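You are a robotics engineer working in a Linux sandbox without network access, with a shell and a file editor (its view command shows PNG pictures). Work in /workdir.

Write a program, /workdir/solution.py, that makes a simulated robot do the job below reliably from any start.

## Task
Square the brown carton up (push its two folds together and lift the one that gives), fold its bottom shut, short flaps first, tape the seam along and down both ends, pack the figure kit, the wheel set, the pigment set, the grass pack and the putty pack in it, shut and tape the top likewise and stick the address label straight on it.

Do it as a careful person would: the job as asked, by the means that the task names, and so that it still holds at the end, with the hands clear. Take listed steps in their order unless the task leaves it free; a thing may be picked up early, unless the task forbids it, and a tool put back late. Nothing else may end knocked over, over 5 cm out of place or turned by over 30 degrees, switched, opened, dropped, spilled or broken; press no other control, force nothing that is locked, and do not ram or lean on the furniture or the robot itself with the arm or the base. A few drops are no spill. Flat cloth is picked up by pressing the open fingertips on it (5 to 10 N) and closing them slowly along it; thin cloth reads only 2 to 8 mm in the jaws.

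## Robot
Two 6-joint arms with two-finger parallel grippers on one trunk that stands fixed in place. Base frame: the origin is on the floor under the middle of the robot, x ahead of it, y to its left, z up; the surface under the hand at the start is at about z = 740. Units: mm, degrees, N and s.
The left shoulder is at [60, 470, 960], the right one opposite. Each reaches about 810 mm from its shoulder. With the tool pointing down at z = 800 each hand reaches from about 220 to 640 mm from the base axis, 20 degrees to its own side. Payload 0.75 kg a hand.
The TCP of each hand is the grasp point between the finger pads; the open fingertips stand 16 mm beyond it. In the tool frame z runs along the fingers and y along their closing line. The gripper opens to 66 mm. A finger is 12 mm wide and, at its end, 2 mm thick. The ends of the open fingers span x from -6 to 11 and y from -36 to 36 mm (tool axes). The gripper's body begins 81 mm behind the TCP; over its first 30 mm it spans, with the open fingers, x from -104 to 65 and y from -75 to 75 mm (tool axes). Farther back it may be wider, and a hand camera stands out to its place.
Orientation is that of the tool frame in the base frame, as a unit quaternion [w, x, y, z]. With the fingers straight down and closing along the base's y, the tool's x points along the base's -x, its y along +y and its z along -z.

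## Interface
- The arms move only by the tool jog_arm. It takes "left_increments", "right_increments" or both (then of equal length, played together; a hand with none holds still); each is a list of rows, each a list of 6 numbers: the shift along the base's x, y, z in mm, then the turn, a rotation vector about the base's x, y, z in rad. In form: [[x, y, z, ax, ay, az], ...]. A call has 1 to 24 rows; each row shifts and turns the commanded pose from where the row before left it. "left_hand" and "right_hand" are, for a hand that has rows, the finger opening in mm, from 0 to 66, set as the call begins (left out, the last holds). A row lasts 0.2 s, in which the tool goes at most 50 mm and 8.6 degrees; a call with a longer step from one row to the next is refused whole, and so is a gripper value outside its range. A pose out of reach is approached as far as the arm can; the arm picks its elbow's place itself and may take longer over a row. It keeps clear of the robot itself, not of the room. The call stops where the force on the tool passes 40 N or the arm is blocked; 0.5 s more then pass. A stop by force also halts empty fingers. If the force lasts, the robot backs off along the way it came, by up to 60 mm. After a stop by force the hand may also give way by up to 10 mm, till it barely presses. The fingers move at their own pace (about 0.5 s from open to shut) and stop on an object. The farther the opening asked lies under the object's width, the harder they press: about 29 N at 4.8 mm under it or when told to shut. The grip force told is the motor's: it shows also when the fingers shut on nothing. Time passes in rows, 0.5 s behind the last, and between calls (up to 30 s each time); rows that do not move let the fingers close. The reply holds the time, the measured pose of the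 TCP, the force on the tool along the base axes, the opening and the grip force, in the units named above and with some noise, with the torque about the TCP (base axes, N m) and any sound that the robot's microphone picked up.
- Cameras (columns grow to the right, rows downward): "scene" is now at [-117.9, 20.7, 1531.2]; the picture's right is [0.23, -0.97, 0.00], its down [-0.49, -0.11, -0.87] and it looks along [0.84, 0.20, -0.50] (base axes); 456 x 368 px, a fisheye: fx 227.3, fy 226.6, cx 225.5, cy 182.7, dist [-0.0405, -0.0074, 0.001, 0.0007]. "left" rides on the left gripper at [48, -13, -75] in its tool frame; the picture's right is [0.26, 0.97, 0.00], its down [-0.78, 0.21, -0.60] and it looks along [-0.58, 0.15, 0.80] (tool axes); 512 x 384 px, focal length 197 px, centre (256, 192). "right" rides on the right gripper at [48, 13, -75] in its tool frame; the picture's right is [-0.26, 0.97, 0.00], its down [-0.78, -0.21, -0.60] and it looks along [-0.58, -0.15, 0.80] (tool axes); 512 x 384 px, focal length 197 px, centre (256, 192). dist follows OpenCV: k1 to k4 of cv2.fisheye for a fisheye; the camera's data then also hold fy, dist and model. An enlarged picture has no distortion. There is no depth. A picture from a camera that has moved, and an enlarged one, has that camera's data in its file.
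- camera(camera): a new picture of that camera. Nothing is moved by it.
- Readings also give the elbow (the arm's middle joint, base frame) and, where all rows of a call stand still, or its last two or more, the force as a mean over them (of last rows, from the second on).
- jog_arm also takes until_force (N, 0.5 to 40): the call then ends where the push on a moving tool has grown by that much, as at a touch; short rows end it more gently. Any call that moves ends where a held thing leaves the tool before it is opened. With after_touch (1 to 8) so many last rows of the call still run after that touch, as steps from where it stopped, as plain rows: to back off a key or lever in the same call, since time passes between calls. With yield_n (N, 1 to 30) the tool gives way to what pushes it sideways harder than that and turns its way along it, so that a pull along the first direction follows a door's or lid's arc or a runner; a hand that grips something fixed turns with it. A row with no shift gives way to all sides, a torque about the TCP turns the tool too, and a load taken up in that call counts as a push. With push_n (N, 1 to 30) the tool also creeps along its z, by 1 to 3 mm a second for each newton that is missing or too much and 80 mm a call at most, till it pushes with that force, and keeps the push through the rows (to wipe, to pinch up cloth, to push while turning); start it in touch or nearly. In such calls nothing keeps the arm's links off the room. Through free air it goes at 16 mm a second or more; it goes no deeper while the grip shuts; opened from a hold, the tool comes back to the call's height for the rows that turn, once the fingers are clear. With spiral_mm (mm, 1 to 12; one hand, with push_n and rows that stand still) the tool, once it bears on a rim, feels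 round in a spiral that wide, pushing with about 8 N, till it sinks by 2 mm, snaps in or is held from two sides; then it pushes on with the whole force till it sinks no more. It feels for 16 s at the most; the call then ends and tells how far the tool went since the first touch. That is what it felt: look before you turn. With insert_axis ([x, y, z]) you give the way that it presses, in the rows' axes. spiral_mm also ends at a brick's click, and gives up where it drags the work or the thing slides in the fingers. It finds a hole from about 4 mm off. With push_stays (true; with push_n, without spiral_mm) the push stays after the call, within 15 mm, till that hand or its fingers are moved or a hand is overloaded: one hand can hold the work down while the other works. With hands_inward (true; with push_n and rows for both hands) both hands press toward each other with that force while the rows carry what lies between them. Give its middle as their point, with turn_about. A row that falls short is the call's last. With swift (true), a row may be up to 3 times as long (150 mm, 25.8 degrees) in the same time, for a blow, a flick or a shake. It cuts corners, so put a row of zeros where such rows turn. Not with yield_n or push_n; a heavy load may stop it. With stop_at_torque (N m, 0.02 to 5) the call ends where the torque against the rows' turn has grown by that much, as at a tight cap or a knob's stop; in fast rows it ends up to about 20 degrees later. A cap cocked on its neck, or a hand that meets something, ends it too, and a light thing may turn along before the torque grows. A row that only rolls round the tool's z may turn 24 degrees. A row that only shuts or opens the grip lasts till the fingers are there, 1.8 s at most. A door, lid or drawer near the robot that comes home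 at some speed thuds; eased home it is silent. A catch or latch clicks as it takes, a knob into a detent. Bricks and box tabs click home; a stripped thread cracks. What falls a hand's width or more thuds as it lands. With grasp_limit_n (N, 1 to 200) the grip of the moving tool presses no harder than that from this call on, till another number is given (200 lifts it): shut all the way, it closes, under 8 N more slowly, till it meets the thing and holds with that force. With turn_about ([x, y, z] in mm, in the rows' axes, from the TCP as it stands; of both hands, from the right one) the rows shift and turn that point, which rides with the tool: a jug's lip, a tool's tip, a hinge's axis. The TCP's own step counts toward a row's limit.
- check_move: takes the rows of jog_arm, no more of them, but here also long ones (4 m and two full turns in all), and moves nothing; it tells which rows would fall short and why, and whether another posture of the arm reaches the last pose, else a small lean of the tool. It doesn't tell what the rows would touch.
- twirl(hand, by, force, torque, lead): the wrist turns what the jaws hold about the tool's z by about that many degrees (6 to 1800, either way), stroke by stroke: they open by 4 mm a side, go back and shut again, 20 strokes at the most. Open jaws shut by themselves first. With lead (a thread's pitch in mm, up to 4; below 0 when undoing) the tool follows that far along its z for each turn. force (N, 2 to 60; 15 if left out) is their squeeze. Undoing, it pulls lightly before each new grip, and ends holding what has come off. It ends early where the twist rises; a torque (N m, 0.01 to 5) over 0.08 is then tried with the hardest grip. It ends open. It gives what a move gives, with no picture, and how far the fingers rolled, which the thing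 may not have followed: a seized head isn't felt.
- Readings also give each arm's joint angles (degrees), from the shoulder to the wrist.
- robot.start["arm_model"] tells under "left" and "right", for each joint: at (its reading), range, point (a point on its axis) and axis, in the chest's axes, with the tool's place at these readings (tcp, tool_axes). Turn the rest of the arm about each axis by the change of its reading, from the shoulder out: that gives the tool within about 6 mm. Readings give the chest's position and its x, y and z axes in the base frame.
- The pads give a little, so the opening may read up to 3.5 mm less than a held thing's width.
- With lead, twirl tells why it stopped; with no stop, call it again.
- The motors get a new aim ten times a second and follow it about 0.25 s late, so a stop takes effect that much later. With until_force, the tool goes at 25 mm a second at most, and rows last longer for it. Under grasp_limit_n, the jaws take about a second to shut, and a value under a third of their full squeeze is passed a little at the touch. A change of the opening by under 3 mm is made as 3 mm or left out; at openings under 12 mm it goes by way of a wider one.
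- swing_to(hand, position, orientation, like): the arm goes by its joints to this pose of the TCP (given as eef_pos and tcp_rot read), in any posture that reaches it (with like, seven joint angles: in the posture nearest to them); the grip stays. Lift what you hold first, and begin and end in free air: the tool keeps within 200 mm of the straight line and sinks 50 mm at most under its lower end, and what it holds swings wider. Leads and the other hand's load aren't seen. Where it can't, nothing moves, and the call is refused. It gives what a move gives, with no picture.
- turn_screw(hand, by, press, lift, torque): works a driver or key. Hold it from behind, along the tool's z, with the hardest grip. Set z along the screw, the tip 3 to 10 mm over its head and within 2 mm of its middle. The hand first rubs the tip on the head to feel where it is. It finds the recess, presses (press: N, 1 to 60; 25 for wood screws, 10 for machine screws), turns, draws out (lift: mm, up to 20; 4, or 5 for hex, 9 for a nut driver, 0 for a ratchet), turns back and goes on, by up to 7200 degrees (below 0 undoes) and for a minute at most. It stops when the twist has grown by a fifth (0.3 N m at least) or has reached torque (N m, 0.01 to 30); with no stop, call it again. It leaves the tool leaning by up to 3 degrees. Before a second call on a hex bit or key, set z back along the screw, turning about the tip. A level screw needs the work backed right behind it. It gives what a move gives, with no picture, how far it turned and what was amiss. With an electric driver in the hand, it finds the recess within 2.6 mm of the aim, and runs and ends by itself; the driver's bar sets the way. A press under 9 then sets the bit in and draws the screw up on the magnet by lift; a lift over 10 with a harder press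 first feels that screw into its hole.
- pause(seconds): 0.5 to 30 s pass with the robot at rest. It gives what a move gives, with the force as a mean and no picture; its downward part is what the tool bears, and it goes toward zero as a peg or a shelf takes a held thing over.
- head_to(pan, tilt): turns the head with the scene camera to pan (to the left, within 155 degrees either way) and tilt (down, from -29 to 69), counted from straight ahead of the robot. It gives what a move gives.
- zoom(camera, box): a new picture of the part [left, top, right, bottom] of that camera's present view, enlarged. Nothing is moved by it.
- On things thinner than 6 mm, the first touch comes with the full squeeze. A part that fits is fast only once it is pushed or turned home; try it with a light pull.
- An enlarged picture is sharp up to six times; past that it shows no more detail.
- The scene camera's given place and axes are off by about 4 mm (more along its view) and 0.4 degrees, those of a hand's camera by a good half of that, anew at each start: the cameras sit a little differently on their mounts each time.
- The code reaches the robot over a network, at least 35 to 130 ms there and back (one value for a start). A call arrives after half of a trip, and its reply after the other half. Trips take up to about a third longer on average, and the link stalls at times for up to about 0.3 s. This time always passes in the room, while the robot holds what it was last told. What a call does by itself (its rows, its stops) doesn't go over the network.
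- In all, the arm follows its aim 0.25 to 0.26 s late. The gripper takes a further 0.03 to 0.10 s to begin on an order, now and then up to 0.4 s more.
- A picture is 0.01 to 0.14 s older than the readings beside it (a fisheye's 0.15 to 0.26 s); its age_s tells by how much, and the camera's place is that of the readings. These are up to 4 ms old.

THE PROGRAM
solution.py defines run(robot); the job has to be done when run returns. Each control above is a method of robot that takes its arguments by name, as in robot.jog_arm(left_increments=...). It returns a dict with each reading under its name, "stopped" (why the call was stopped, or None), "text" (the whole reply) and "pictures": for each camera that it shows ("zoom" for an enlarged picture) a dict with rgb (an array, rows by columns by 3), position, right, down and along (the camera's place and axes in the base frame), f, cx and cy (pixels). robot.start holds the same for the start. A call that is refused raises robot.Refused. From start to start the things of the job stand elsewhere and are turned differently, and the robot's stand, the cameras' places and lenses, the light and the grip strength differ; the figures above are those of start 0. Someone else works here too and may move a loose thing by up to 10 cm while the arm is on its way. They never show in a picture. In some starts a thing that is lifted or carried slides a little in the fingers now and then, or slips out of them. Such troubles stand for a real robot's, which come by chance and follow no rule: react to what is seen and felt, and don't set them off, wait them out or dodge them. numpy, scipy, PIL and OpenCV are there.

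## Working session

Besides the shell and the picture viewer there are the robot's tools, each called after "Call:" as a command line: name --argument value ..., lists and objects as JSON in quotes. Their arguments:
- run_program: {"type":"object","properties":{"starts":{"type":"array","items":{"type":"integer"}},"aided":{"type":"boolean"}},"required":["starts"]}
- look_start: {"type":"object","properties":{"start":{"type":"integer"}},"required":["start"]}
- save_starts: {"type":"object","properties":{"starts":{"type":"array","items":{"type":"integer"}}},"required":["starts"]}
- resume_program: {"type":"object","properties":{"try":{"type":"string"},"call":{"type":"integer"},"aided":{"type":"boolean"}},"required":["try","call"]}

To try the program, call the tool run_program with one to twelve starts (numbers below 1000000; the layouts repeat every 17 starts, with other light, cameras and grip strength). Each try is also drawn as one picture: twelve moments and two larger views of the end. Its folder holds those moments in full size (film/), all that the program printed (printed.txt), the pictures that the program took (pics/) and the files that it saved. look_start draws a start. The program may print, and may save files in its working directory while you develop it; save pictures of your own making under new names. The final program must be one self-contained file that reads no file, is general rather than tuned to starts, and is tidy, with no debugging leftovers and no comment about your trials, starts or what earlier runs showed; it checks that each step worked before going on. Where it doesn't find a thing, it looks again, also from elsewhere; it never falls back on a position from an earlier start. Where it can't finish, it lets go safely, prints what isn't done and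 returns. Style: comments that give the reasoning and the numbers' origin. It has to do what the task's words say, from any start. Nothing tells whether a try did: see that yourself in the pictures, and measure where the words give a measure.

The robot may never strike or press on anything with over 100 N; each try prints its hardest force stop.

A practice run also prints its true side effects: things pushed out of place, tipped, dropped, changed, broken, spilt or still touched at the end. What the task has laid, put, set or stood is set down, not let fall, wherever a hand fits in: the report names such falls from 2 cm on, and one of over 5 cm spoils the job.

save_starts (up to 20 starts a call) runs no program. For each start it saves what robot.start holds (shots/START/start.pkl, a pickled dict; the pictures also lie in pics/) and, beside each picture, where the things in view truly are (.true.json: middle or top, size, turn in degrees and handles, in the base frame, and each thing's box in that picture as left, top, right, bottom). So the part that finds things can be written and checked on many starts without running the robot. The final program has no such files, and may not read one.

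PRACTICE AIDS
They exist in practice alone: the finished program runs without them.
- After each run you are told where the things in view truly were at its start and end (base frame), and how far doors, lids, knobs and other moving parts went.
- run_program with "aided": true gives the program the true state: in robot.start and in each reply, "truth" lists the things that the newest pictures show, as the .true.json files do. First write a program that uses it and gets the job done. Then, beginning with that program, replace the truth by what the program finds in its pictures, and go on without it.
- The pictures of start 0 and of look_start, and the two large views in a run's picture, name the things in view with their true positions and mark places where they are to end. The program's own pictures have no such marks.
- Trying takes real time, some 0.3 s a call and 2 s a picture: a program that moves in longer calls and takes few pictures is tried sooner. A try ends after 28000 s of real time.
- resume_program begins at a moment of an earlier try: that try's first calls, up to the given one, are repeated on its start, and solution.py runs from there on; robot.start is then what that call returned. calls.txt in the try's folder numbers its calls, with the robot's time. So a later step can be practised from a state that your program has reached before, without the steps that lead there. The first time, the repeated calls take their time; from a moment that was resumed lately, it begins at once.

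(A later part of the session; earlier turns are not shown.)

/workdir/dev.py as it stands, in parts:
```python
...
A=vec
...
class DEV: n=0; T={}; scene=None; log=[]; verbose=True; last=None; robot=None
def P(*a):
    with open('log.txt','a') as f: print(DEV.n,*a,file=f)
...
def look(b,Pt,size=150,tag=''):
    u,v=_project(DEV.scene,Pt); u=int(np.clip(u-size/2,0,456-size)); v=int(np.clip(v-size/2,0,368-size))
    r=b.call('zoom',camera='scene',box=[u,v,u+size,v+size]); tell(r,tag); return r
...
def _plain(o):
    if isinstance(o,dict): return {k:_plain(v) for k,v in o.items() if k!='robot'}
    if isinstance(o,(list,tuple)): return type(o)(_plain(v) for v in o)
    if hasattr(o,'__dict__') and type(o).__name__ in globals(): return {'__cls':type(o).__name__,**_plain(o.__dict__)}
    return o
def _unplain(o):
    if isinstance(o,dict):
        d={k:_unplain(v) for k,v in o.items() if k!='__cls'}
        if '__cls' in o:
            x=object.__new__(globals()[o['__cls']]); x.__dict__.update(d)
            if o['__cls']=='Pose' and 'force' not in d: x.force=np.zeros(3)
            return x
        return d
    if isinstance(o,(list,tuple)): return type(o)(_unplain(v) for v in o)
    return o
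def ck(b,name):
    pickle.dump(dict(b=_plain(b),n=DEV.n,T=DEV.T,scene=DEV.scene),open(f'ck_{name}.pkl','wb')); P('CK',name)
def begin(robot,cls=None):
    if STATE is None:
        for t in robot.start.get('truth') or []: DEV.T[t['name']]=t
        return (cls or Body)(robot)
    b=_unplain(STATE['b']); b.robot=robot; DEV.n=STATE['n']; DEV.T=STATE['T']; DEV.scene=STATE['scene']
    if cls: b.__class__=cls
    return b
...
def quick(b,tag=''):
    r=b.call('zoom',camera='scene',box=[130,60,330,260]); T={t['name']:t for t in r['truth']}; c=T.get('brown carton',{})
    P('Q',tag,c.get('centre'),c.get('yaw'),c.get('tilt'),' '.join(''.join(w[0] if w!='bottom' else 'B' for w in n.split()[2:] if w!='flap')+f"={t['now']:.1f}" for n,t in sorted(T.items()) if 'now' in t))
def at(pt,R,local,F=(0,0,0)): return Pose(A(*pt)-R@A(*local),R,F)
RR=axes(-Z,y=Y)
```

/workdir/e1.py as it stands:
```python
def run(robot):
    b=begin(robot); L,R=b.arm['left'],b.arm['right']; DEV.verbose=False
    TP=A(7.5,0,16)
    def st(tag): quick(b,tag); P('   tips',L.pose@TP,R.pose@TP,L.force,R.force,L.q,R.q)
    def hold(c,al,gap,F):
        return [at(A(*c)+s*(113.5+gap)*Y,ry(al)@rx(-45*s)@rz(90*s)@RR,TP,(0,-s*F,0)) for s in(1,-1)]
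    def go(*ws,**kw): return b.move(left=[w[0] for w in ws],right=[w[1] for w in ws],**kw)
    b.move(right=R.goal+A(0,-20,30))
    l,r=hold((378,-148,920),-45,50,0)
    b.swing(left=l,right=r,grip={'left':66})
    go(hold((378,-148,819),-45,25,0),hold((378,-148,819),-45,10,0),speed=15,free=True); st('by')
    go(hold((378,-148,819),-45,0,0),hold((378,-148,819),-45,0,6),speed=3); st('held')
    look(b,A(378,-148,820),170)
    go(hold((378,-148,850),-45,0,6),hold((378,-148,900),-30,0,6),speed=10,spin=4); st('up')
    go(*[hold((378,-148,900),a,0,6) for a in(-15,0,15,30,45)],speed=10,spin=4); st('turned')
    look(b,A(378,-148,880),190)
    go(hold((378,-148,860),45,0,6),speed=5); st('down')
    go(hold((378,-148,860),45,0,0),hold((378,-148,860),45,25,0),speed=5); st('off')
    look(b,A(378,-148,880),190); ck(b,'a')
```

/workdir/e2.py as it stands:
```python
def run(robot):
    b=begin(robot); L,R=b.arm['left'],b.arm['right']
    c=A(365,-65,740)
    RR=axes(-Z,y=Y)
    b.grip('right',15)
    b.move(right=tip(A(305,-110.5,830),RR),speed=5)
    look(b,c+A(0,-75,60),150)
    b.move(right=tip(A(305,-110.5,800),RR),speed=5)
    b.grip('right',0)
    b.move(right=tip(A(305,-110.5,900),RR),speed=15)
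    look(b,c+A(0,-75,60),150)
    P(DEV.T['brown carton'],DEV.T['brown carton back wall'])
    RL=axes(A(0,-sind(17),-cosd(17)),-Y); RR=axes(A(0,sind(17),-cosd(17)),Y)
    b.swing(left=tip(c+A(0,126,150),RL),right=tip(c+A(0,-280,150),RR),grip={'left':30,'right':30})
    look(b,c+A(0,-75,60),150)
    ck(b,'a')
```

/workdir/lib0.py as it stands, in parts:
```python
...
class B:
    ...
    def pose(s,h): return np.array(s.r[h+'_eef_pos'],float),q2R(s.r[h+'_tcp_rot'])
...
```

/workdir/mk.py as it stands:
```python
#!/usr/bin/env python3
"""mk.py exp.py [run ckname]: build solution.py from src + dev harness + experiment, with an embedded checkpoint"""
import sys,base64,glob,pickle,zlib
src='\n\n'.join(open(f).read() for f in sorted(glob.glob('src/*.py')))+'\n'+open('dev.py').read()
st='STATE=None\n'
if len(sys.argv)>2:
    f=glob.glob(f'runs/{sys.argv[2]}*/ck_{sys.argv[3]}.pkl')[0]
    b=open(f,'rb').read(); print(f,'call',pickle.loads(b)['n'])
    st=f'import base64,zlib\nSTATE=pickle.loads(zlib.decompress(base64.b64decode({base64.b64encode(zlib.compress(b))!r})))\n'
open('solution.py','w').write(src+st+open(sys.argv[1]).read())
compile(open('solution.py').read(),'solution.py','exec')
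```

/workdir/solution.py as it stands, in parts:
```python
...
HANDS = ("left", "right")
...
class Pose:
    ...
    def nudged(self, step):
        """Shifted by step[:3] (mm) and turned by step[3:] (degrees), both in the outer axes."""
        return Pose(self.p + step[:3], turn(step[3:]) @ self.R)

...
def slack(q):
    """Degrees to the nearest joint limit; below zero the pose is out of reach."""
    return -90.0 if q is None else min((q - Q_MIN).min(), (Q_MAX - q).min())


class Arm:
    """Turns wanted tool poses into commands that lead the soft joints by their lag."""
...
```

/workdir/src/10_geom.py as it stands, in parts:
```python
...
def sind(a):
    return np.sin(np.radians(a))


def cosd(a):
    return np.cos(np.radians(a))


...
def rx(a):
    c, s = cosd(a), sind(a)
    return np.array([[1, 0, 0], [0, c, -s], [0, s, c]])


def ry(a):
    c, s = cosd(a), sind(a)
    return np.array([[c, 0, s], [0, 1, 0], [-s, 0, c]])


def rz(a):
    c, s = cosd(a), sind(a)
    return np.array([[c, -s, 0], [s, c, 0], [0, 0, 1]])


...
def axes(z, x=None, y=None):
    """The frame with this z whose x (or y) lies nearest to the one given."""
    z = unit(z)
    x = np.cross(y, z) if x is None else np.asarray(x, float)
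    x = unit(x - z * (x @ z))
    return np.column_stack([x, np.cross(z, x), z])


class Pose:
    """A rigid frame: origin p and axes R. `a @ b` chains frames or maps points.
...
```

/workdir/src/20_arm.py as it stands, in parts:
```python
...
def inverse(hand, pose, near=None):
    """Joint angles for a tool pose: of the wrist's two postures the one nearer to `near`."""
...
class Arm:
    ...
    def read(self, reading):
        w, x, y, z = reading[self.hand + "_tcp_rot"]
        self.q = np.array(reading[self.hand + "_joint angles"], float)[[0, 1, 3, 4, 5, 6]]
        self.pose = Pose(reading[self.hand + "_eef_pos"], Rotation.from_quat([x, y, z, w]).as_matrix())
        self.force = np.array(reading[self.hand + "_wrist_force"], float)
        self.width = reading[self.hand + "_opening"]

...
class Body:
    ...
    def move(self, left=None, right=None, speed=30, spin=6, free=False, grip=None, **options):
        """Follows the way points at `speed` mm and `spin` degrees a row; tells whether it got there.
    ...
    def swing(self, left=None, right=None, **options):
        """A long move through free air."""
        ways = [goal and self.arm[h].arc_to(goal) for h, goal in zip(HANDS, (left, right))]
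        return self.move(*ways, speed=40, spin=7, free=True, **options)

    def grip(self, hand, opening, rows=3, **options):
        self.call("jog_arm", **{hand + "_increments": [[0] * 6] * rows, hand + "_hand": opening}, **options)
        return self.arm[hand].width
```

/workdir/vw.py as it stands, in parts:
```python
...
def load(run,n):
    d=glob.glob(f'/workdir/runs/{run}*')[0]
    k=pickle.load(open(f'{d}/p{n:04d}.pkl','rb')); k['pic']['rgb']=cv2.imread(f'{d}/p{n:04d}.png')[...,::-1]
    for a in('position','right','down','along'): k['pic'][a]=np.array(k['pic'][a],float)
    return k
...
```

Call:
resume_program --try "038_start0" --call 68 --aided true

```text
start 0: the program crashed; ended at 122 s after 1 calls; force stops 0; side effects: none; picture: runs/039_start0/film.png
truly, at the start (base frame, mm): brown carton middle [365.0, -65.0, 742.0], turned -90.0 degrees; figure kit middle [318.0, 117.0, 753.0], turned 177.0 degrees; brown carton inside top [325.0, -65.0, 818.0], turned -90.0 degrees; wheel set middle [320.0, 228.0, 755.0], turned 90.0 degrees; pigment set middle [486.0, 243.0, 757.0], turned -48.0 degrees; grass pack middle [476.0, 85.0, 752.0], turned -24.0 degrees; putty pack middle [620.0, 138.0, 754.0], turned 61.0 degrees; address label middle [580.0, -10.0, 815.0], turned -90.0 degrees; brown carton back bottom flap middle [281.0, -215.0, 751.0], turned to 0.0 degrees (shut 90.0, open 0.0); brown carton back wall middle [365.0, -215.0, 751.0], turned to 178.0 degrees (shut 90.0, open 0.0); brown carton front bottom flap middle [281.0, -65.0, 742.0], turned to 0.0 degrees (shut 90.0, open 0.0); brown carton left bottom flap middle [285.0, -30.0, 748.0], turned to 0.0 degrees (shut 90.0, open 0.0); brown carton left wall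 middle [365.0, -30.0, 748.0], turned to 2.0 degrees (shut 90.0, open 0.0); brown carton back top flap middle [449.0, -215.0, 751.0], turned to 0.0 degrees (shut 90.0, open 0.0); brown carton front top flap middle [449.0, -65.0, 742.0], turned to 0.0 degrees (shut 90.0, open 0.0); brown carton left top flap middle [445.0, -30.0, 748.0], turned to 0.0 degrees (shut 90.0, open 0.0)
truly, at the end (base frame, mm): brown carton middle [378.0, -148.0, 742.0], turned -89.0 degrees; figure kit middle [315.0, 118.0, 753.0], turned 176.0 degrees; wheel set middle [320.0, 228.0, 755.0], turned 90.0 degrees; pigment set middle [486.0, 243.0, 757.0], turned -48.0 degrees; grass pack middle [476.0, 85.0, 752.0], turned -24.0 degrees; putty pack middle [620.0, 138.0, 754.0], turned 61.0 degrees; address label middle [580.0, -10.0, 815.0], turned -90.0 degrees; brown carton back wall middle [378.0, -149.0, 895.0], turned to 90.3 degrees (shut 90.0, open 0.0); brown carton back top flap middle [461.0, -148.0, 895.0], turned to 0.0 degrees (shut 90.0, open 0.0); brown carton right wall middle [379.0, -260.0, 819.0], turned to 89.7 degrees (shut 90.0, open 0.0); brown carton back bottom flap middle [294.0, -150.0, 895.0], turned to 0.0 degrees (shut 90.0, open 0.0); brown carton right top flap middle [459.0, -259.0, 818.0], turned to 0.0 degrees (shut 90.0, open 0.0); brown carton right bottom flap middle [299.0, -262.0, 818.0], turned to 0.0 degrees (shut 90.0, open 0.0); brown carton left wall middle [376.0, -37.0, 819.0], turned to 89.7 degrees (shut 90.0, open 0.0); brown carton left top flap middle [456.0, -36.0, 819.0], turned to -0.0 degrees (shut 90.0, open 0.0); brown carton left bottom flap middle [296.0, -38.0, 819.0], turned to -0.0 degrees (shut 90.0, open 0.0)
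truly, parts that move: brown carton back bottom flap turns from 90 (shut) to 0 (open) degrees: 0 at the start, 0 to 0 on the way, 0 at the end; brown carton back wall turns from 90 (shut) to 0 (open) degrees: 178 at the start, 45 to 178 on the way, 90.3 at the end; brown carton front bottom flap turns from 90 (shut) to 0 (open) degrees: 0 at the start, 0 to 0 on the way, 0 at the end; brown carton left bottom flap turns from 90 (shut) to 0 (open) degrees: 0 at the start, 0 to 0 on the way, -0 at the end; brown carton left wall turns from 90 (shut) to 0 (open) degrees: 2 at the start, 2 to 89.7 on the way, 89.7 at the end; brown carton back top flap turns from 90 (shut) to 0 (open) degrees: 0 at the start, 0 to 0 on the way, 0 at the end; brown carton front top flap turns from 90 (shut) to 0 (open) degrees: 0 at the start, 0 to 0 on the way, 0 at the end; brown carton left top flap turns from 90 (shut) to 0 (open) degrees: 0 at the start, 0 to 0 on the way, -0 at the end
Traceback (most recent call last):
  File "solution.py", line 394, in run
    b.swing(left=l,right=r,grip={'left':66})
    ~~~~~~~^^^^^^^^^^^^^^^^^^^^^^^^^^^^^^^^^
  File "solution.py", line 277, in swing
    ways = [goal and self.arm[h].arc_to(goal) for h, goal in zip(HANDS, (left, right))]
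                     ~~~~~~~~~~~~~~~~~~^^^^^^
  File "solution.py", line 222, in arc_to
    raise Trouble(f"the {self.hand} hand can't reach {np.round(goal.p)} {q}")
<run_path>.Trouble: the left hand can't reach [374.  32. 924.] [ 54.2  17.2 115.8 178.   13.  -53. ]
```

```bash
cd /workdir && ./S 3 456
```

```text
/workdir/runs/039_start0/cat: /workdir/runs/039_start0//log.txt: No such file or directory
```

View /workdir/v/a.png

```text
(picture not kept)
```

```bash
cd /workdir && cat env.py && cat > t.py <<'E'
exec(open('env.py').read())
TP=A(7.5,0,16)
for yc in (-148,):
 for tilt in (35,45,55,65):
  for h,s in (('left',1),('right',-1)):
    out=[]
    for al,z in ((-45,819),(-20,900),(0,900),(45,900),(45,860),(70,860)):
        p=at(A(378,yc+s*113.5,z),ry(al)@rx(-tilt*s)@rz(90*s)@RR,TP); q=inverse(h,p)
        out.append('None' if q is None else str(q.round().astype(int)))
    print(tilt,h[0],' '.join(out).replace('  ',' '))
E
python3 t.py
```

```text
import glob
for f in sorted(glob.glob('/workdir/src/*.py')): exec(compile(open(f).read(),f,'exec'))
STATE=None
exec(open('/workdir/dev.py').read())
35 l [ 62  36 103 -129  19 -99] [ 55 27 91 14 24 128] [ 50 32 79 31 45 122] [ 40 56 44 54 88 139] [ 40 59 46 55 85 135] None
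35 r [ 22 16 150 152 42 -52] [ 17 -2 134 59 33 54] [ 14  5 122 44 53 76] [ 10 29 95 42 93 103] [10 34 96 42 89 99] [ 9 48 84 47 108 113]
45 l [ 58  37 106 -172  23 -60] [52 26 97 55 17 86] [ 47 31 87 51 38 102] [ 39 49 62 63 76 128] [ 39 53 63 64 74 124] [ 37 66 48 75 90 141]
45 r [ 13 21 148 134 52 -46] [ 11  2 136 74 42 34] [ 9  8 124 57 56 62] [ 7 28 102 50 90 97] [ 7 33 102 50 86 93] [ 6 45 92 53 103 110]
55 l [ 54 39 108 164 34 -41] [ 49 28 101 97 23 43] [45 31 93 76 36 78] [ 39 45 75 74 68 117] [ 39 49 75 76 67 112] [ 37 58 65 83 81 131]
55 r [ 7 27 144 119 62 -42] [ 6  7 135 82 53 21] [ 5 12 127 68 62 49] [ 4 28 108 58 87 91] [ 4 33 108 58 84 86] [ 4 43 100 59 98 105]
65 l [ 50 43 107 150 45 -32] [ 47 31 103 115 35 24] [44 33 98 98 41 56] [ 39 42 85 88 63 104] [39 47 84 90 63 99] [ 38 54 78 93 74 121]
65 r [ 2 34 138 108 70 -40] [ 2 14 134 86 65 13] [ 2 17 128 76 69 38] [ 1 28 114 66 86 84] [ 1 34 114 67 84 79] [ 1 41 108 67 94 100]
```

```bash
cd /workdir && cat >> dev.py <<'E'
class Fake:
    """offline robot that follows its commands exactly: tests reach only"""
    def __init__(s,b=None):
        s.start=pickle.load(open('/workdir/shots/0/start.pkl','rb')); s.start['truth']=[]; s.worst={}; s.t=0
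        s.pose={h:(b.arm[h].sent if b else Arm(h,s.start).pose) for h in HANDS}; s.q={h:(b.arm[h].q if b else Arm(h,s.start).q) for h in HANDS}
    def reply(s):
        r=dict(stopped=None,text='',truth=[],pictures={k:dict(s.start['pictures']['scene']) for k in('scene','zoom','left','right')})
        for h in HANDS:
            x,y,z,w=Rotation.from_matrix(s.pose[h].R).as_quat(); q=s.q[h]
            r.update({h+'_tcp_rot':[w,x,y,z],h+'_eef_pos':s.pose[h].p,h+'_joint angles':np.insert(q,2,0),h+'_wrist_force':[0,0,0],h+'_ft_torque':[0,0,0],h+'_opening':20})
        return r
    def jog_arm(s,**kw):
        for h in HANDS:
            for row in kw.get(h+'_increments') or []:
                s.pose[h]=s.pose[h].nudged(np.r_[row[:3],np.degrees(row[3:])]); q=inverse(h,s.pose[h],s.q[h])
                w=s.worst.setdefault(h,dict(slack=99,pitch=99,jump=0))
                w['slack']=min(w['slack'],round(slack(q))); w['pitch']=min(w['pitch'],round(abs(q[4]))); w['jump']=max(w['jump'],round(abs(q-s.q[h]).max())); s.q[h]=q
        s.t+=.5+.2*max(len(kw.get(h+'_increments') or []) for h in HANDS)
        return s.reply()
    def __getattr__(s,n): return lambda **kw: s.reply()
E
cat >> mk.py <<'E'
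import os,tempfile,traceback
if not os.environ.get('NODRY'):
    g={'__name__':'dry'}; exec(compile(open('solution.py').read(),'solution.py','exec'),g)
    os.chdir(tempfile.mkdtemp())
    try:
        f=g['Fake'](g['_unplain'](g['STATE']['b']) if g['STATE'] else None); g['run'](f); print('dry ok',f.worst,round(f.t))
    except Exception as e: print('DRY FAIL',repr(e)[:300],[f.lineno-(src+st).count('\n') for f in traceback.extract_tb(e.__traceback__) if f.name=='run'])
E
sed -i 's/ry(al)@rx(-45\*s)/ry(al+(27 if s>0 else 10))@rx(-45*s)/' e1.py; python3 mk.py e1.py 038 b
```

```text
runs/038_start0/ck_b.pkl call 68
dry ok {'right': {'slack': 29, 'pitch': 39, 'jump': 9}, 'left': {'slack': 4, 'pitch': 15, 'jump': 9}} 20
```

Call:
resume_program --try "038_start0" --call 68 --aided true

```text
start 0: the program ran to its end; ended at 145 s after 17 calls; force stops 2, the hardest at 40 N; side effects: show carton right is still touched; picture: runs/040_start0/film.png
truly, at the start (base frame, mm): brown carton middle [365.0, -65.0, 742.0], turned -90.0 degrees; figure kit middle [318.0, 117.0, 753.0], turned 177.0 degrees; brown carton inside top [325.0, -65.0, 818.0], turned -90.0 degrees; wheel set middle [320.0, 228.0, 755.0], turned 90.0 degrees; pigment set middle [486.0, 243.0, 757.0], turned -48.0 degrees; grass pack middle [476.0, 85.0, 752.0], turned -24.0 degrees; putty pack middle [620.0, 138.0, 754.0], turned 61.0 degrees; address label middle [580.0, -10.0, 815.0], turned -90.0 degrees; brown carton back bottom flap middle [281.0, -215.0, 751.0], turned to 0.0 degrees (shut 90.0, open 0.0); brown carton back wall middle [365.0, -215.0, 751.0], turned to 178.0 degrees (shut 90.0, open 0.0); brown carton front bottom flap middle [281.0, -65.0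, 742.0], turned to 0.0 degrees (shut 90.0, open 0.0); brown carton left bottom flap middle [285.0, -30.0, 748.0], turned to 0.0 degrees (shut 90.0, open 0.0); brown carton left wall middle [365.0, -30.0, 748.0], turned to 2.0 degrees (shut 90.0, open 0.0); brown carton back top flap middle [449.0, -215.0, 751.0], turned to 0.0 degrees (shut 90.0, open 0.0); brown carton front top flap middle [449.0, -65.0, 742.0], turned to 0.0 degrees (shut 90.0, open 0.0); brown carton left top flap middle [445.0, -30.0, 748.0], turned to 0.0 degrees (shut 90.0, open 0.0)
truly, at the end (base frame, mm): brown carton middle [379.0, -134.0, 742.0], turned -89.0 degrees; figure kit middle [315.0, 118.0, 753.0], turned 176.0 degrees; wheel set middle [320.0, 228.0, 755.0], turned 90.0 degrees; pigment set middle [486.0, 243.0, 757.0], turned -48.0 degrees; grass pack middle [476.0, 85.0, 752.0], turned -24.0 degrees; putty pack middle [620.0, 138.0, 754.0], turned 61.0 degrees; address label middle [580.0, -10.0, 815.0], turned -90.0 degrees; brown carton right wall middle [380.0, -250.0, 818.0], turned to 86.2 degrees (shut 90.0, open 0.0); brown carton right bottom flap middle [300.0, -252.0, 818.0], turned to 0.0 degrees (shut 90.0, open 0.0); brown carton right top flap middle [460.0, -249.0, 818.0], turned to 0.0 degrees (shut 90.0, open 0.0); brown carton left wall middle [377.0, -27.0, 819.0], turned to 86.2 degrees (shut 90.0, open 0.0); brown carton back wall middle [379.0, -143.0, 895.0], turned to 93.8 degrees (shut 90.0, open 0.0); brown carton left top flap middle [457.0, -25.0, 819.0], turned to -0.0 degrees (shut 90.0, open 0.0); brown carton back top flap middle [463.0, -142.0, 895.0], turned to 0.0 degrees (shut 90.0, open 0.0); brown carton back bottom flap middle [295.0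, -145.0, 895.0], turned to 0.0 degrees (shut 90.0, open 0.0); brown carton left bottom flap middle [297.0, -28.0, 819.0], turned to -0.0 degrees (shut 90.0, open 0.0)
truly, parts that move: brown carton back bottom flap turns from 90 (shut) to 0 (open) degrees: 0 at the start, 0 to 0 on the way, 0 at the end; brown carton back wall turns from 90 (shut) to 0 (open) degrees: 178 at the start, 90 to 178 on the way, 93.8 at the end; brown carton front bottom flap turns from 90 (shut) to 0 (open) degrees: 0 at the start, 0 to 0 on the way, 0 at the end; brown carton left bottom flap turns from 90 (shut) to 0 (open) degrees: 0 at the start, 0 to 0 on the way, -0 at the end; brown carton left wall turns from 90 (shut) to 0 (open) degrees: 2 at the start, 2 to 90 on the way, 86.2 at the end; brown carton back top flap turns from 90 (shut) to 0 (open) degrees: 0 at the start, 0 to 0 on the way, 0 at the end; brown carton front top flap turns from 90 (shut) to 0 (open) degrees: 0 at the start, 0 to 0 on the way, 0 at the end; brown carton left top flap turns from 90 (shut) to 0 (open) degrees: 0 at the start, 0 to 0 on the way, -0 at the end
```

```bash
cd /workdir && ./S 3 456
```

```text
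/workdir/runs/040_start0/
72 Q by [378.0, -148.0, 742.0] -89.0 0 bw=90.3 fB=0.0 lB=-0.0 lt=-0.0 lw=89.7 rB=0.0 rt=0.0 rw=89.7
72    tips [376.5 -25.3 818.7] [ 378.9 -270.9  818.5] [-4.7  7.8  3.6] [-6.3 -2.4  5.3] [ 51.3  35.  100.   92.5  15.6  47.8] [  9.6  18.8 144.7 117.8  46.1 -26.7]
74 Q held [378.0, -146.0, 742.0] -88.0 0 bt=0.0 bw=90.2 fB=0.0 lB=-0.0 lt=-0.0 lw=89.9 rB=0.0 rt=0.0 rw=89.9
74    tips [377.3 -36.8 819.5] [ 379.3 -261.1  816.7] [-3.2 10.   4.7] [-3.9 -7.5  1.7] [52.1 36.2 97.5 88.8 15.2 51.8] [ 12.3  18.8 144.2 120.3  44.3 -25.8]
75 T  C[378, -146, 742] yaw-88 tilt0 bt=0 bw=90 fB=0 lB=-0 lt=-0 lw=90 rB=0 rt=0 rw=90
77 Q up [382.0, -134.0, 742.0] -90.0 0 bB=0.0 bt=0.0 bw=94.3 lB=-0.0 lt=-0.0 lw=85.7 rB=0.0 rt=0.0 rw=85.7
77    tips [368.3 -42.  897.3] [ 375.5 -254.6  899.9] [-1.2 -0.1 -5.1] [ 0.5  0.6 -6.3] [ 49.3  30.5  88.2  51.4  34.8 100.4] [ 11.6   2.1 135.4  75.4  42.9  33.1]
79 Q turned [378.0, -134.0, 742.0] -89.0 0 bB=0.0 bt=0.0 bw=90.0 lB=-0.0 lt=-0.0 lw=90.0 rB=0.0 rt=0.0 rw=90.0
79    tips [385.4 -38.  924.7] [ 374.6 -251.6  900.4] [-6.8  8.2 13.4] [-10.7  -1.3   2.7] [ 36.8  60.9  47.   78.4  91.6 143.9] [  7.9  33.   97.8  51.8  96.  103.2]
80 T  C[378, -134, 742] yaw-89 tilt0 bB=0 bt=0 bw=90 lB=-0 lt=-0 lw=90 rB=0 rt=0 rw=90
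81    >> stopped in row 8 (left hand): the force on the tool passed its limit at 40 N (the readings are from after the stop); the commanded pose is now the measured one
82 Q down [378.0, -134.0, 742.0] -89.0 0 bB=0.0 bt=0.0 bw=93.6 lB=-0.0 lt=-0.0 lw=86.4 rB=0.0 rt=0.0 rw=86.4
82    tips [384.9 -45.7 925. ] [ 377.5 -256.3  876.5] [ 1.3 -0.9  2.4] [ 1.5 -1.8  2. ] [ 37.3  62.7  45.1  80.9  91.5 141.9] [ 6.8 36.7 97.9 52.3 94.8 99.7]
83    >> stopped in row 15 (left hand): the force on the tool passed its limit at 40 N (the readings are from after the stop); the commanded pose is now the measured one
84 Q off [379.0, -134.0, 742.0] -89.0 0 bB=0.0 bt=0.0 bw=93.8 lB=-0.0 lt=-0.0 lw=86.2 rB=0.0 rt=0.0 rw=86.2
84    tips [384.7 -45.5 922.7] [ 378.  -256.6  876.5] [-8.5  5.2  2.7] [-3.  -0.8  1.9] [ 37.2  62.9  45.2  80.9  91.4 141.5] [  6.8  36.9  97.5  52.1  95.1 100.1]
85 T  C[379, -134, 742] yaw-89 tilt0 bB=0 bt=0 bw=94 lB=-0 lt=-0 lw=86 rB=0 rt=0 rw=86
85 CK a
```

View /workdir/v/a.png

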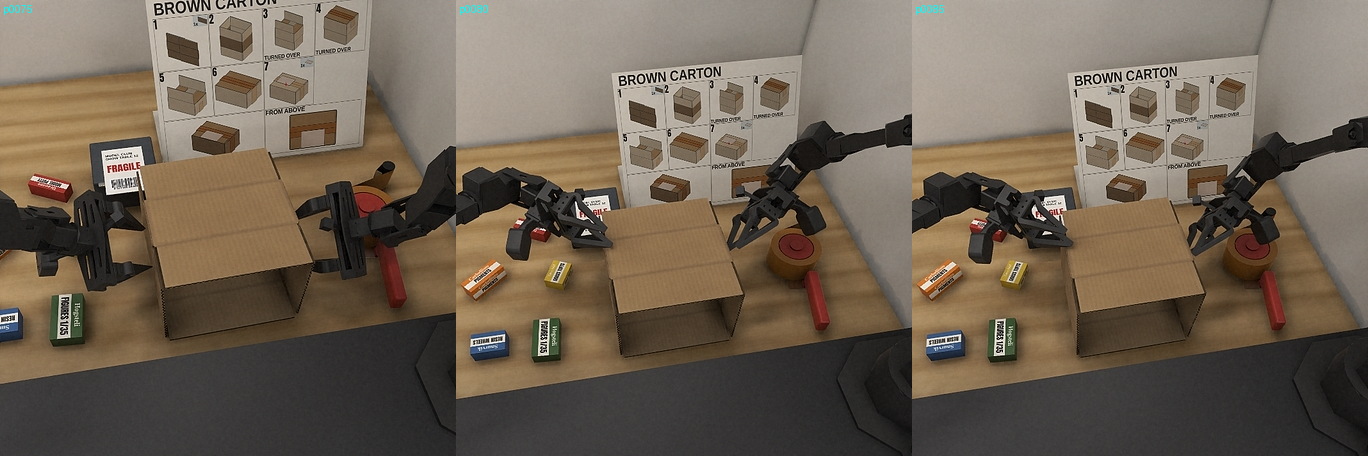

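```bash
cd /workdir && cat > e1.py <<'E'
def run(robot):
    b=begin(robot); L,R=b.arm['left'],b.arm['right']; DEV.verbose=False
    TP=A(7.5,0,16)
    def st(tag): quick(b,tag); P('   tips',L.pose@TP,R.pose@TP,L.force,R.force)
    def hold(c,al,gap,F):
        return [at(A(*c)+s*(113.5+gap)*Y,ry(al+(27 if s>0 else 10))@rx(-45*s)@rz(90*s)@RR,TP,(0,-s*F,0)) for s in(1,-1)]
    def go(*ws,**kw): return b.move(left=[w[0] for w in ws],right=[w[1] for w in ws],**kw)
    F=12
    go(hold((378,-148,819),-45,0,0),hold((378,-148,819),-45,0,F),speed=3); st('held')
    look(b,A(378,-34,820),50);look(b,A(378,-262,820),50)
    go(hold((378,-148,840),-45,0,F),speed=5); st('up')
    if DEV.T['brown carton']['centre'][2]<748: return
    go(hold((378,-148,850),-45,0,F),hold((378,-148,900),-30,0,F),speed=10,spin=4); st('up')
    go(*[hold((378,-148,900),a,0,F) for a in(-15,0,15,30,45)],speed=10,spin=4); st('turned')
    look(b,A(378,-148,880),190)
    go(hold((378,-148,860),45,0,F),speed=5); st('down')
    go(hold((378,-148,860),45,0,0),hold((378,-148,860),45,25,0),speed=5); st('off')
    look(b,A(378,-148,880),190); ck(b,'a')
def run0(robot,run1=run):
    b=begin(robot); L,R=b.arm['left'],b.arm['right']; TP=A(7.5,0,16)
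    def hold(c,al,gap,F):
        return [at(A(*c)+s*(113.5+gap)*Y,ry(al+(27 if s>0 else 10))@rx(-45*s)@rz(90*s)@RR,TP,(0,-s*F,0)) for s in(1,-1)]
    def go(*ws,**kw): return b.move(left=[w[0] for w in ws],right=[w[1] for w in ws],**kw)
    b.move(right=R.goal+A(0,-20,30))
    l,r=hold((378,-148,920),-45,50,0)
    b.swing(left=l,right=r,grip={'left':66})
    go(hold((378,-148,819),-45,25,0),hold((378,-148,819),-45,10,0),speed=15,free=True); ck(b,'by')
    globals()['begin']=lambda r:b; run1(robot)
run=run0
E
python3 mk.py e1.py 038 b
```

```text
runs/038_start0/ck_b.pkl call 68
dry ok {'right': {'slack': 32, 'pitch': 43, 'jump': 5}, 'left': {'slack': 34, 'pitch': 15, 'jump': 6}} 11
```

Call:
resume_program --try "038_start0" --call 68 --aided true

```text
start 0: the program ran to its end; ended at 145 s after 19 calls; force stops 0; side effects: none; picture: runs/041_start0/film.png
truly, at the start (base frame, mm): brown carton middle [365.0, -65.0, 742.0], turned -90.0 degrees; figure kit middle [318.0, 117.0, 753.0], turned 177.0 degrees; brown carton inside top [325.0, -65.0, 818.0], turned -90.0 degrees; wheel set middle [320.0, 228.0, 755.0], turned 90.0 degrees; pigment set middle [486.0, 243.0, 757.0], turned -48.0 degrees; grass pack middle [476.0, 85.0, 752.0], turned -24.0 degrees; putty pack middle [620.0, 138.0, 754.0], turned 61.0 degrees; address label middle [580.0, -10.0, 815.0], turned -90.0 degrees; brown carton back bottom flap middle [281.0, -215.0, 751.0], turned to 0.0 degrees (shut 90.0, open 0.0); brown carton back wall middle [365.0, -215.0, 751.0], turned to 178.0 degrees (shut 90.0, open 0.0); brown carton front bottom flap middle [281.0, -65.0, 742.0], turned to 0.0 degrees (shut 90.0, open 0.0); brown carton left bottom flap middle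 [285.0, -30.0, 748.0], turned to 0.0 degrees (shut 90.0, open 0.0); brown carton left wall middle [365.0, -30.0, 748.0], turned to 2.0 degrees (shut 90.0, open 0.0); brown carton back top flap middle [449.0, -215.0, 751.0], turned to 0.0 degrees (shut 90.0, open 0.0); brown carton front top flap middle [449.0, -65.0, 742.0], turned to 0.0 degrees (shut 90.0, open 0.0); brown carton left top flap middle [445.0, -30.0, 748.0], turned to 0.0 degrees (shut 90.0, open 0.0)
truly, at the end (base frame, mm): brown carton middle [340.0, -153.0, 742.0], turned -89.0 degrees; figure kit middle [315.0, 118.0, 753.0], turned 176.0 degrees; wheel set middle [320.0, 228.0, 755.0], turned 90.0 degrees; pigment set middle [486.0, 243.0, 757.0], turned -48.0 degrees; grass pack middle [476.0, 85.0, 752.0], turned -24.0 degrees; putty pack middle [620.0, 138.0, 754.0], turned 61.0 degrees; address label middle [580.0, -10.0, 815.0], turned -90.0 degrees; brown carton right wall middle [342.0, -260.0, 819.0], turned to 93.2 degrees (shut 90.0, open 0.0); brown carton left top flap middle [417.0, -36.0, 819.0], turned to 1.4 degrees (shut 90.0, open 0.0); brown carton right top flap middle [422.0, -257.0, 818.0], turned to 1.5 degrees (shut 90.0, open 0.0); brown carton left wall middle [337.0, -36.0, 818.0], turned to 93.2 degrees (shut 90.0, open 0.0); brown carton right bottom flap middle [262.0, -262.0, 818.0], turned to 0.0 degrees (shut 90.0, open 0.0); brown carton left bottom flap middle [257.0, -38.0, 818.0], turned to -0.0 degrees (shut 90.0, open 0.0); brown carton back top flap middle [423.0, -142.0, 895.0], turned to 1.0 degrees (shut 90.0, open 0.0); red tape gun middle [394.0, -433.0, 769.0], turned -10.0 degrees; brown carton back wall middle [340.0, -144.0, 895.0], turned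 to 86.8 degrees (shut 90.0, open 0.0)
truly, parts that move: brown carton back bottom flap turns from 90 (shut) to 0 (open) degrees: 0 at the start, 0 to 0 on the way, 0 at the end; brown carton back wall turns from 90 (shut) to 0 (open) degrees: 178 at the start, 54.3 to 178 on the way, 86.8 at the end; brown carton front bottom flap turns from 90 (shut) to 0 (open) degrees: 0 at the start, 0 to 0 on the way, 0 at the end; brown carton left bottom flap turns from 90 (shut) to 0 (open) degrees: 0 at the start, 0 to 0 on the way, -0 at the end; brown carton left wall turns from 90 (shut) to 0 (open) degrees: 2 at the start, 2 to 125.7 on the way, 93.2 at the end; brown carton back top flap turns from 90 (shut) to 0 (open) degrees: 0 at the start, 0 to 1 on the way, 1 at the end; brown carton front top flap turns from 90 (shut) to 0 (open) degrees: 0 at the start, 0 to 0.7 on the way, 0.7 at the end; brown carton left top flap turns from 90 (shut) to 0 (open) degrees: 0 at the start, 0 to 2.1 on the way, 1.4 at the end
```

```bash
cd /workdir && ./S 4 380
```

```text
/workdir/runs/041_start0/
69 r [ 386 -256  977] e [ 4.   0.5 -2.6] [0 1 0] F [ 0  1 -7] o 66.0 q [ 25   3 105  18  66  19]
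70 l [375  31 926] e [-1.  -0.8  0.1] [0 0 0] F [ 2 -2  5] o 66.0 q [ 48  19 105  59  22  80]
70 r [ 378 -327  924] e [ 2.9  0.7 -0.5] [1 0 0] F [ 9 -1 -4] o 66.0 q [  0  -4 142  84  46   9]
71 l [375  -9 824] e [-1.5 -0.8 -0.2] [0 0 0] F [-5  8  4] o 66.0 q [ 51  35 100  92  16  48]
71 r [ 376 -288  823] e [ 0.9  0.5 -0.7] [1 0 0] F [-6 -2  5] o 66.0 q [ 10  19 145 118  46 -27]
71 CK by
73 Q held [378.0, -147.0, 742.0] -88.0 0 bt=0.0 bw=89.8 fB=0.0 lB=-0.0 lt=-0.0 lw=90.2 rB=0.0 rt=0.0 rw=90.2
73    tips [376.4 -37.  819. ] [ 379.3 -260.7  816.7] [-3.5 16.1  6. ] [ -4.1 -11.7   3.4]
74 T  C[378, -147, 742] yaw-88 tilt0 bt=0 bw=90 fB=0 lB=-0 lt=-0 lw=90 rB=0 rt=0 rw=90
75 T  C[378, -147, 742] yaw-88 tilt0 bB=0 bt=0 bw=90 fB=0 gun[394, -433, 769] -10 0 lB=-0 rB=0 rt=0 rw=90
77 Q up [346.0, -159.0, 781.0] -93.0 21 bt=0.0 bw=55.8 fB=0.0 lB=-0.0 lt=-0.0 lw=124.3 rB=0.0 rt=0.0 rw=124.2
77    tips [352.8 -52.1 838.3] [ 369.5 -244.5  841.6] [-0.9  0.7 -5.4] [ 5.  -0.5 -7.3]
79 Q up [343.0, -167.0, 783.0] -92.0 22 bB=0.0 bt=0.0 bw=57.8 lB=-0.0 lt=0.0 lw=122.2 rB=0.0 rt=0.0 rw=122.2
79    tips [355.2 -50.5 898.1] [ 369.4 -243.4  902.4] [-0.4  1.5 -7.5] [-0.9 -0.3 -6.4]
81 Q turned [330.0, -164.0, 793.0] -82.0 28 bt=1.0 bw=54.3 lB=-0.0 lt=1.1 lw=125.7 rB=0.0 rt=0.9 rw=125.7
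81    tips [355.9 -50.2 902. ] [ 371.5 -244.5  902.5] [-16.3  13.8   3.7] [-10.7  -2.8   2.3]
82 T  C[330, -164, 793] yaw-82 tilt28 In[296, -205, 861] bt=1 bw=54 lB=-0 lt=1 lw=126 rB=0 rt=1 rw=126
84 Q down [336.0, -155.0, 774.0] -86.0 17 bt=1.0 bw=68.0 ft=0.7 lB=-0.0 lt=2.1 lw=112.0 rB=0.0 rt=2.5 rw=112.0
84    tips [370.  -41.  865.3] [ 377.6 -255.   860.4] [-15.7  19.9   7. ] [-2.3 -8.5  4.2]
86 Q off [340.0, -153.0, 742.0] -89.0 0 bt=1.0 lB=-0.0 lt=1.4 lw=93.2 rB=0.0 rt=1.5 rw=93.2
86    tips [378.5  -7.5 851.4] [ 378.7 -286.9  857.7] [ 17.2 -12.2  -8.7] [10.1  1.3 -5.1]
87 T  C[340, -153, 742] yaw-89 tilt0 In[300, -153, 818] bt=1 gun[394, -433, 769] -10 0 lB=-0 lt=1 lw=93 rB=0 rt=2 rw=93
87 CK a
```

View /workdir/v/a.png

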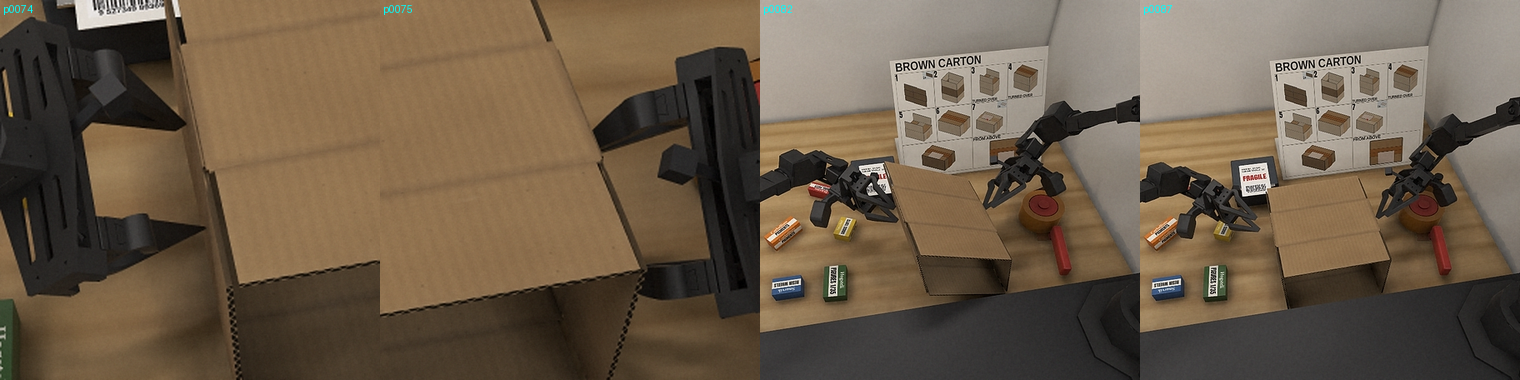

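```bash
cd /workdir
cat > e1.py <<'E'
def run(robot):
    b=begin(robot); L,R=b.arm['left'],b.arm['right']; DEV.verbose=False
    def st(tag): quick(b,tag); P('   r',R.pose.p,R.force,R.q,R.width)
    def pinch(H,phi,g=35,d=50):
        u,n=A(-cosd(phi),0,sind(phi)),A(sind(phi),0,cosd(phi))
        return Pose(A(*H)+d*u+1.7*n,axes(-u*cosd(g)+Y*sind(g),y=SG*n))
    SG=-1
    H=A(332,-148,894); G=pinch(H,28); pre=G+(-60*G.R[:,2]-8*Z)
    P(inverse('right',G))
    b.move(right=R.goal+A(0,-20,60))
    b.swing(right=pre+A(0,-20,70))
    b.move(right=[pre,G+(-8*Z),G],speed=10,free=True); st('at'); look(b,H,120)
    b.grip('right',0); st('grip')
    b.move(right=[pinch(H+A(5,0,30),35),pinch(H+A(30,0,70),55),pinch(H+A(60,0,90),80)],speed=10,spin=4); st('45'); look(b,A(378,-148,880),190)
    b.move(right=[pinch((430,-148,980),100),pinch((440,-148,950),115)],speed=10,spin=4); st('90'); look(b,A(378,-148,880),190); ck(b,'a')
    b.move(right=[pinch((440,-148,906),115)],speed=5,spin=4); st('down')
    b.grip('right',50); st('open')
    b.move(right=R.goal+(-70*R.goal.R[:,2]),speed=10); st('off')
    look(b,A(378,-148,880),190); ck(b,'b')
E
python3 mk.py e1.py 038 b; sed 's/SG=-1/SG=1/' e1.py > e2.py; python3 mk.py e2.py 038 b
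```

```text
runs/038_start0/ck_b.pkl call 68
dry ok {'right': {'slack': 22, 'pitch': 9, 'jump': 34}} 23
runs/038_start0/ck_b.pkl call 68
dry ok {'right': {'slack': 5, 'pitch': 9, 'jump': 327}} 28
```

```bash
cd /workdir && cat > t.py <<'E'
exec(open('env.py').read())
def pinch(H,phi,g=35,d=50,SG=-1):
    u,n=A(-cosd(phi),0,sind(phi)),A(sind(phi),0,cosd(phi))
    return Pose(A(*H)+d*u+1.7*n,axes(-u*cosd(g)+Y*sind(g),y=SG*n))
H=A(332,-148,894)
for g in (0,15,25,35,45):
    G=pinch(H,28,g); pre=G+(-60*G.R[:,2]-8*Z)
    print(g,*[str(None if q is None else q.round().astype(int)).replace('  ',' ') for q in [inverse('right',p) for p in (pre+A(0,-20,70),pre,G,pinch(H+A(5,0,30),35,g),pinch(H+A(30,0,70),55,g),pinch(H+A(60,0,90),80,g),pinch((420,-148,980),100,g),pinch((420,-148,906),115,g))]])
E
python3 t.py
```

```text
0 [ 90 -2 124 -66 76 29] [ 90 10 125 -69 71 42] [ 81 13 125 -77 64 43] [ 77  6 121 -67 60 27] [ 64  2 105 -36 61 -12] [ 48 15 76 -7 82 -41] [ 38 35 44  7 109 -50] [ 35 50 35 15 115 -51]
15 [ 88 -14 138 -75 61 33] [ 88  1 140 -85 58 52] [ 78  7 136 -96 52 56] [ 74 -1 132 -81 44 36] [ 59 -5 115 -30 42 -18] [ 43  7 87  5 68 -50] [ 34 26 61 18 93 -54] [ 30 40 55 26 98 -56]
25 [ 84 -22 146 -85 49 37] [ 84  -5 148 -101  50  63] [ 74  4 142 -114  46  69] [ 70 -5 138 -97 34 49] [ 54 -9 120 -21 29 -29] [ 39  4 94 16 59 -59] [ 31 22 70 27 84 -59] [ 27 35 65 33 90 -60]
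35 [ 75 -28 153 -101  34  46] [ 77  -8 156 -126  45  79] [ 68  3 147 -138  43  86] [ 64  -7 143 -127  26  73] [ 49 -11 126  4 17 -56] [ 35  2 101 29 53 -71] [ 27 18 78 36 77 -66] [ 25 32 74 42 82 -67]
45 [ 61 -31 158 -146  21  82] [ 64  -8 161 -159  45 101] [ 60  4 151 -165  46 104] [ 56  -7 147 -169  26 108] [ 43 -11 130  61  16 -115] [ 31  1 106 46 49 -86] [ 25 16 86 47 71 -75] [ 22 30 83 52 77 -74]
```

```bash
cd /workdir && sed -i 's/g=35/g=17/; s/(430,-148,980)/(415,-148,980)/; s/(440,-148/(420,-148/g' e1.py && python3 mk.py e1.py 038 b
```

```text
runs/038_start0/ck_b.pkl call 68
dry ok {'right': {'slack': 14, 'pitch': 36, 'jump': 9}} 22
```

Call:
resume_program --try "038_start0" --call 68 --aided true

```text
start 0: the program ran to its end; ended at 146 s after 20 calls; force stops 0; side effects: none; picture: runs/042_start0/film.png
truly, at the start (base frame, mm): brown carton middle [365.0, -65.0, 742.0], turned -90.0 degrees; figure kit middle [318.0, 117.0, 753.0], turned 177.0 degrees; brown carton inside top [325.0, -65.0, 818.0], turned -90.0 degrees; wheel set middle [320.0, 228.0, 755.0], turned 90.0 degrees; pigment set middle [486.0, 243.0, 757.0], turned -48.0 degrees; grass pack middle [476.0, 85.0, 752.0], turned -24.0 degrees; putty pack middle [620.0, 138.0, 754.0], turned 61.0 degrees; address label middle [580.0, -10.0, 815.0], turned -90.0 degrees; brown carton back bottom flap middle [281.0, -215.0, 751.0], turned to 0.0 degrees (shut 90.0, open 0.0); brown carton back wall middle [365.0, -215.0, 751.0], turned to 178.0 degrees (shut 90.0, open 0.0); brown carton front bottom flap middle [281.0, -65.0, 742.0], turned to 0.0 degrees (shut 90.0, open 0.0); brown carton left bottom flap middle [285.0, -30.0, 748.0], turned to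 0.0 degrees (shut 90.0, open 0.0); brown carton left wall middle [365.0, -30.0, 748.0], turned to 2.0 degrees (shut 90.0, open 0.0); brown carton back top flap middle [449.0, -215.0, 751.0], turned to 0.0 degrees (shut 90.0, open 0.0); brown carton front top flap middle [449.0, -65.0, 742.0], turned to 0.0 degrees (shut 90.0, open 0.0); brown carton left top flap middle [445.0, -30.0, 748.0], turned to 0.0 degrees (shut 90.0, open 0.0)
truly, at the end (base frame, mm): brown carton middle [283.0, -147.0, 861.0], turned -95.0 degrees; figure kit middle [315.0, 118.0, 753.0], turned 176.0 degrees; brown carton inside top [359.0, -153.0, 901.0], turned -95.0 degrees; wheel set middle [320.0, 228.0, 755.0], turned 90.0 degrees; pigment set middle [486.0, 243.0, 757.0], turned -48.0 degrees; grass pack middle [476.0, 85.0, 752.0], turned -24.0 degrees; putty pack middle [620.0, 138.0, 754.0], turned 61.0 degrees; address label middle [580.0, -10.0, 815.0], turned -90.0 degrees; brown carton back bottom flap middle [438.0, -160.0, 945.0], turned to -2.9 degrees (shut 90.0, open 0.0); brown carton back wall middle [436.0, -160.0, 861.0], turned to 90.1 degrees (shut 90.0, open 0.0); brown carton right bottom flap middle [350.0, -265.0, 941.0], turned to 0.0 degrees (shut 90.0, open 0.0); brown carton left bottom flap middle [369.0, -42.0, 941.0], turned to -0.0 degrees (shut 90.0, open 0.0); brown carton front bottom flap middle [283.0, -147.0, 945.0], turned to -0.0 degrees (shut 90.0, open 0.0); brown carton right wall middle [350.0, -265.0, 861.0], turned to 89.9 degrees (shut 90.0, open 0.0); brown carton left wall middle [369.0, -42.0, 861.0], turned to 89.9 degrees (shut 90.0, open 0.0); brown carton back top flap middle [436.0, -160.0, 778.0], turned to 0.4 degrees (shut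 90.0, open 0.0)
truly, parts that move: brown carton back bottom flap turns from 90 (shut) to 0 (open) degrees: 0 at the start, -15 to 0 on the way, -2.9 at the end; brown carton back wall turns from 90 (shut) to 0 (open) degrees: 178 at the start, 87.6 to 178 on the way, 90.1 at the end; brown carton front bottom flap turns from 90 (shut) to 0 (open) degrees: 0 at the start, 0 to 0 on the way, -0 at the end; brown carton left bottom flap turns from 90 (shut) to 0 (open) degrees: 0 at the start, 0 to 0 on the way, -0 at the end; brown carton left wall turns from 90 (shut) to 0 (open) degrees: 2 at the start, 2 to 92.4 on the way, 89.9 at the end; brown carton back top flap turns from 90 (shut) to 0 (open) degrees: 0 at the start, 0 to 0.4 on the way, 0.4 at the end; brown carton front top flap turns from 90 (shut) to 0 (open) degrees: 0 at the start, 0 to 0 on the way, 0 at the end; brown carton left top flap turns from 90 (shut) to 0 (open) degrees: 0 at the start, 0 to 0 on the way, -0 at the end
```

```bash
cd /workdir && ./S 4 380
```

```text
/workdir/runs/042_start0/
68 [ 77.2   6.5 137.4 -98.8  50.2  58.2]
72 Q at [378.0, -148.0, 742.0] -89.0 0 bB=0.0 bt=0.0 bw=90.3 fB=0.0 lB=-0.0 lt=-0.0 lw=89.7 rB=0.0 rw=89.7
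72    r [ 291.1 -147.9  917.8] [-0.8 -0.5 -6.7] [ 77.    7.3 136.9 -98.7  50.7  58. ] 66.0
73 T  C[378, -148, 742] yaw-89 tilt0 bB=0 bt=0 bw=90 fB=0 lB=-0 lt=-0 lw=90 rB=0 rw=90
74 r grip 0 -> 4.7
75 Q grip [381.0, -149.0, 744.0] -88.0 2 bB=-15.0 bt=0.0 bw=87.6 fB=-0.0 lB=-0.0 lt=-0.0 lw=92.4 rB=0.0 rw=92.4
75    r [ 291.9 -144.8  924.6] [-1.3 -0.6  0.9] [ 77.1   6.7 136.6 -99.3  51.   57.7] 4.7
77 Q 45 [272.0, -158.0, 876.0] -89.0 71 bB=-5.3 bt=0.0 bw=90.0 fB=-0.0 lB=-0.0 lw=90.0 rB=0.0 rw=90.0
77    r [ 386.7 -149.3 1033.8] [-8.  -7.3 -5. ] [ 42.1   6.7  88.9   6.   65.5 -51.3] 2.5
78 T  C[272, -158, 876] yaw-89 tilt71 In[331, -156, 939] bB=-5 bt=0 bw=90 fB=-0 lB=-0 lw=90 rB=0 rw=90
80 Q 90 [260.0, -159.0, 925.0] -89.0 105 bB=-5.3 bt=0.0 bw=90.0 fB=-0.0 lB=-0.0 lw=90.0 rB=0.0 rw=90.0
80    r [ 444.5 -149.6  994.7] [-17.5 -10.6  -5.8] [ 29.7  38.7  48.9  26.8 104.  -53.3] 2.5
81 T  C[260, -159, 925] yaw-89 tilt105 In[344, -158, 943] bB=-5 bt=0 bw=90 fB=-0 lB=-0 lw=90 rB=0 rw=90
81 CK a
83 Q down [268.0, -160.0, 904.0] -89.0 108 bB=-2.4 bt=0.0 bw=90.0 fB=-0.0 lB=-0.0 lw=90.0 rB=0.0 rw=90.0
83    r [ 452.1 -150.7  965.7] [15.7  8.3 20.7] [ 28.9  38.2  55.3  27.1  96.8 -56.9] 2.5
84 r grip 50 -> 50.2
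85 Q open [249.0, -160.0, 890.0] -89.0 102 bB=-2.9 bt=0.1 bw=90.0 fB=-0.0 lB=-0.0 lw=90.0 rB=0.0 rw=90.0
85    r [ 444.9 -149.4  950. ] [-2.2 -1.   3.4] [ 29.6  39.1  56.8  26.4  96.6 -56.8] 50.2
87 Q off [283.0, -147.0, 861.0] -95.0 90 bB=-2.9 bt=0.4 bw=90.1 fB=-0.0 lB=-0.0 lw=89.9 rB=0.0 rw=89.9
87    r [ 471.1 -168.5 1011.5] [-19.3 -10.8  -6. ] [ 26.5  45.   34.2  27.9 113.1 -51.7] 50.2
88 T  C[283, -147, 861] yaw-95 tilt90 In[359, -153, 901] bB=-3 bt=0 bw=90 fB=-0 lB=-0 lw=90 rB=0 rw=90
88 CK b
```

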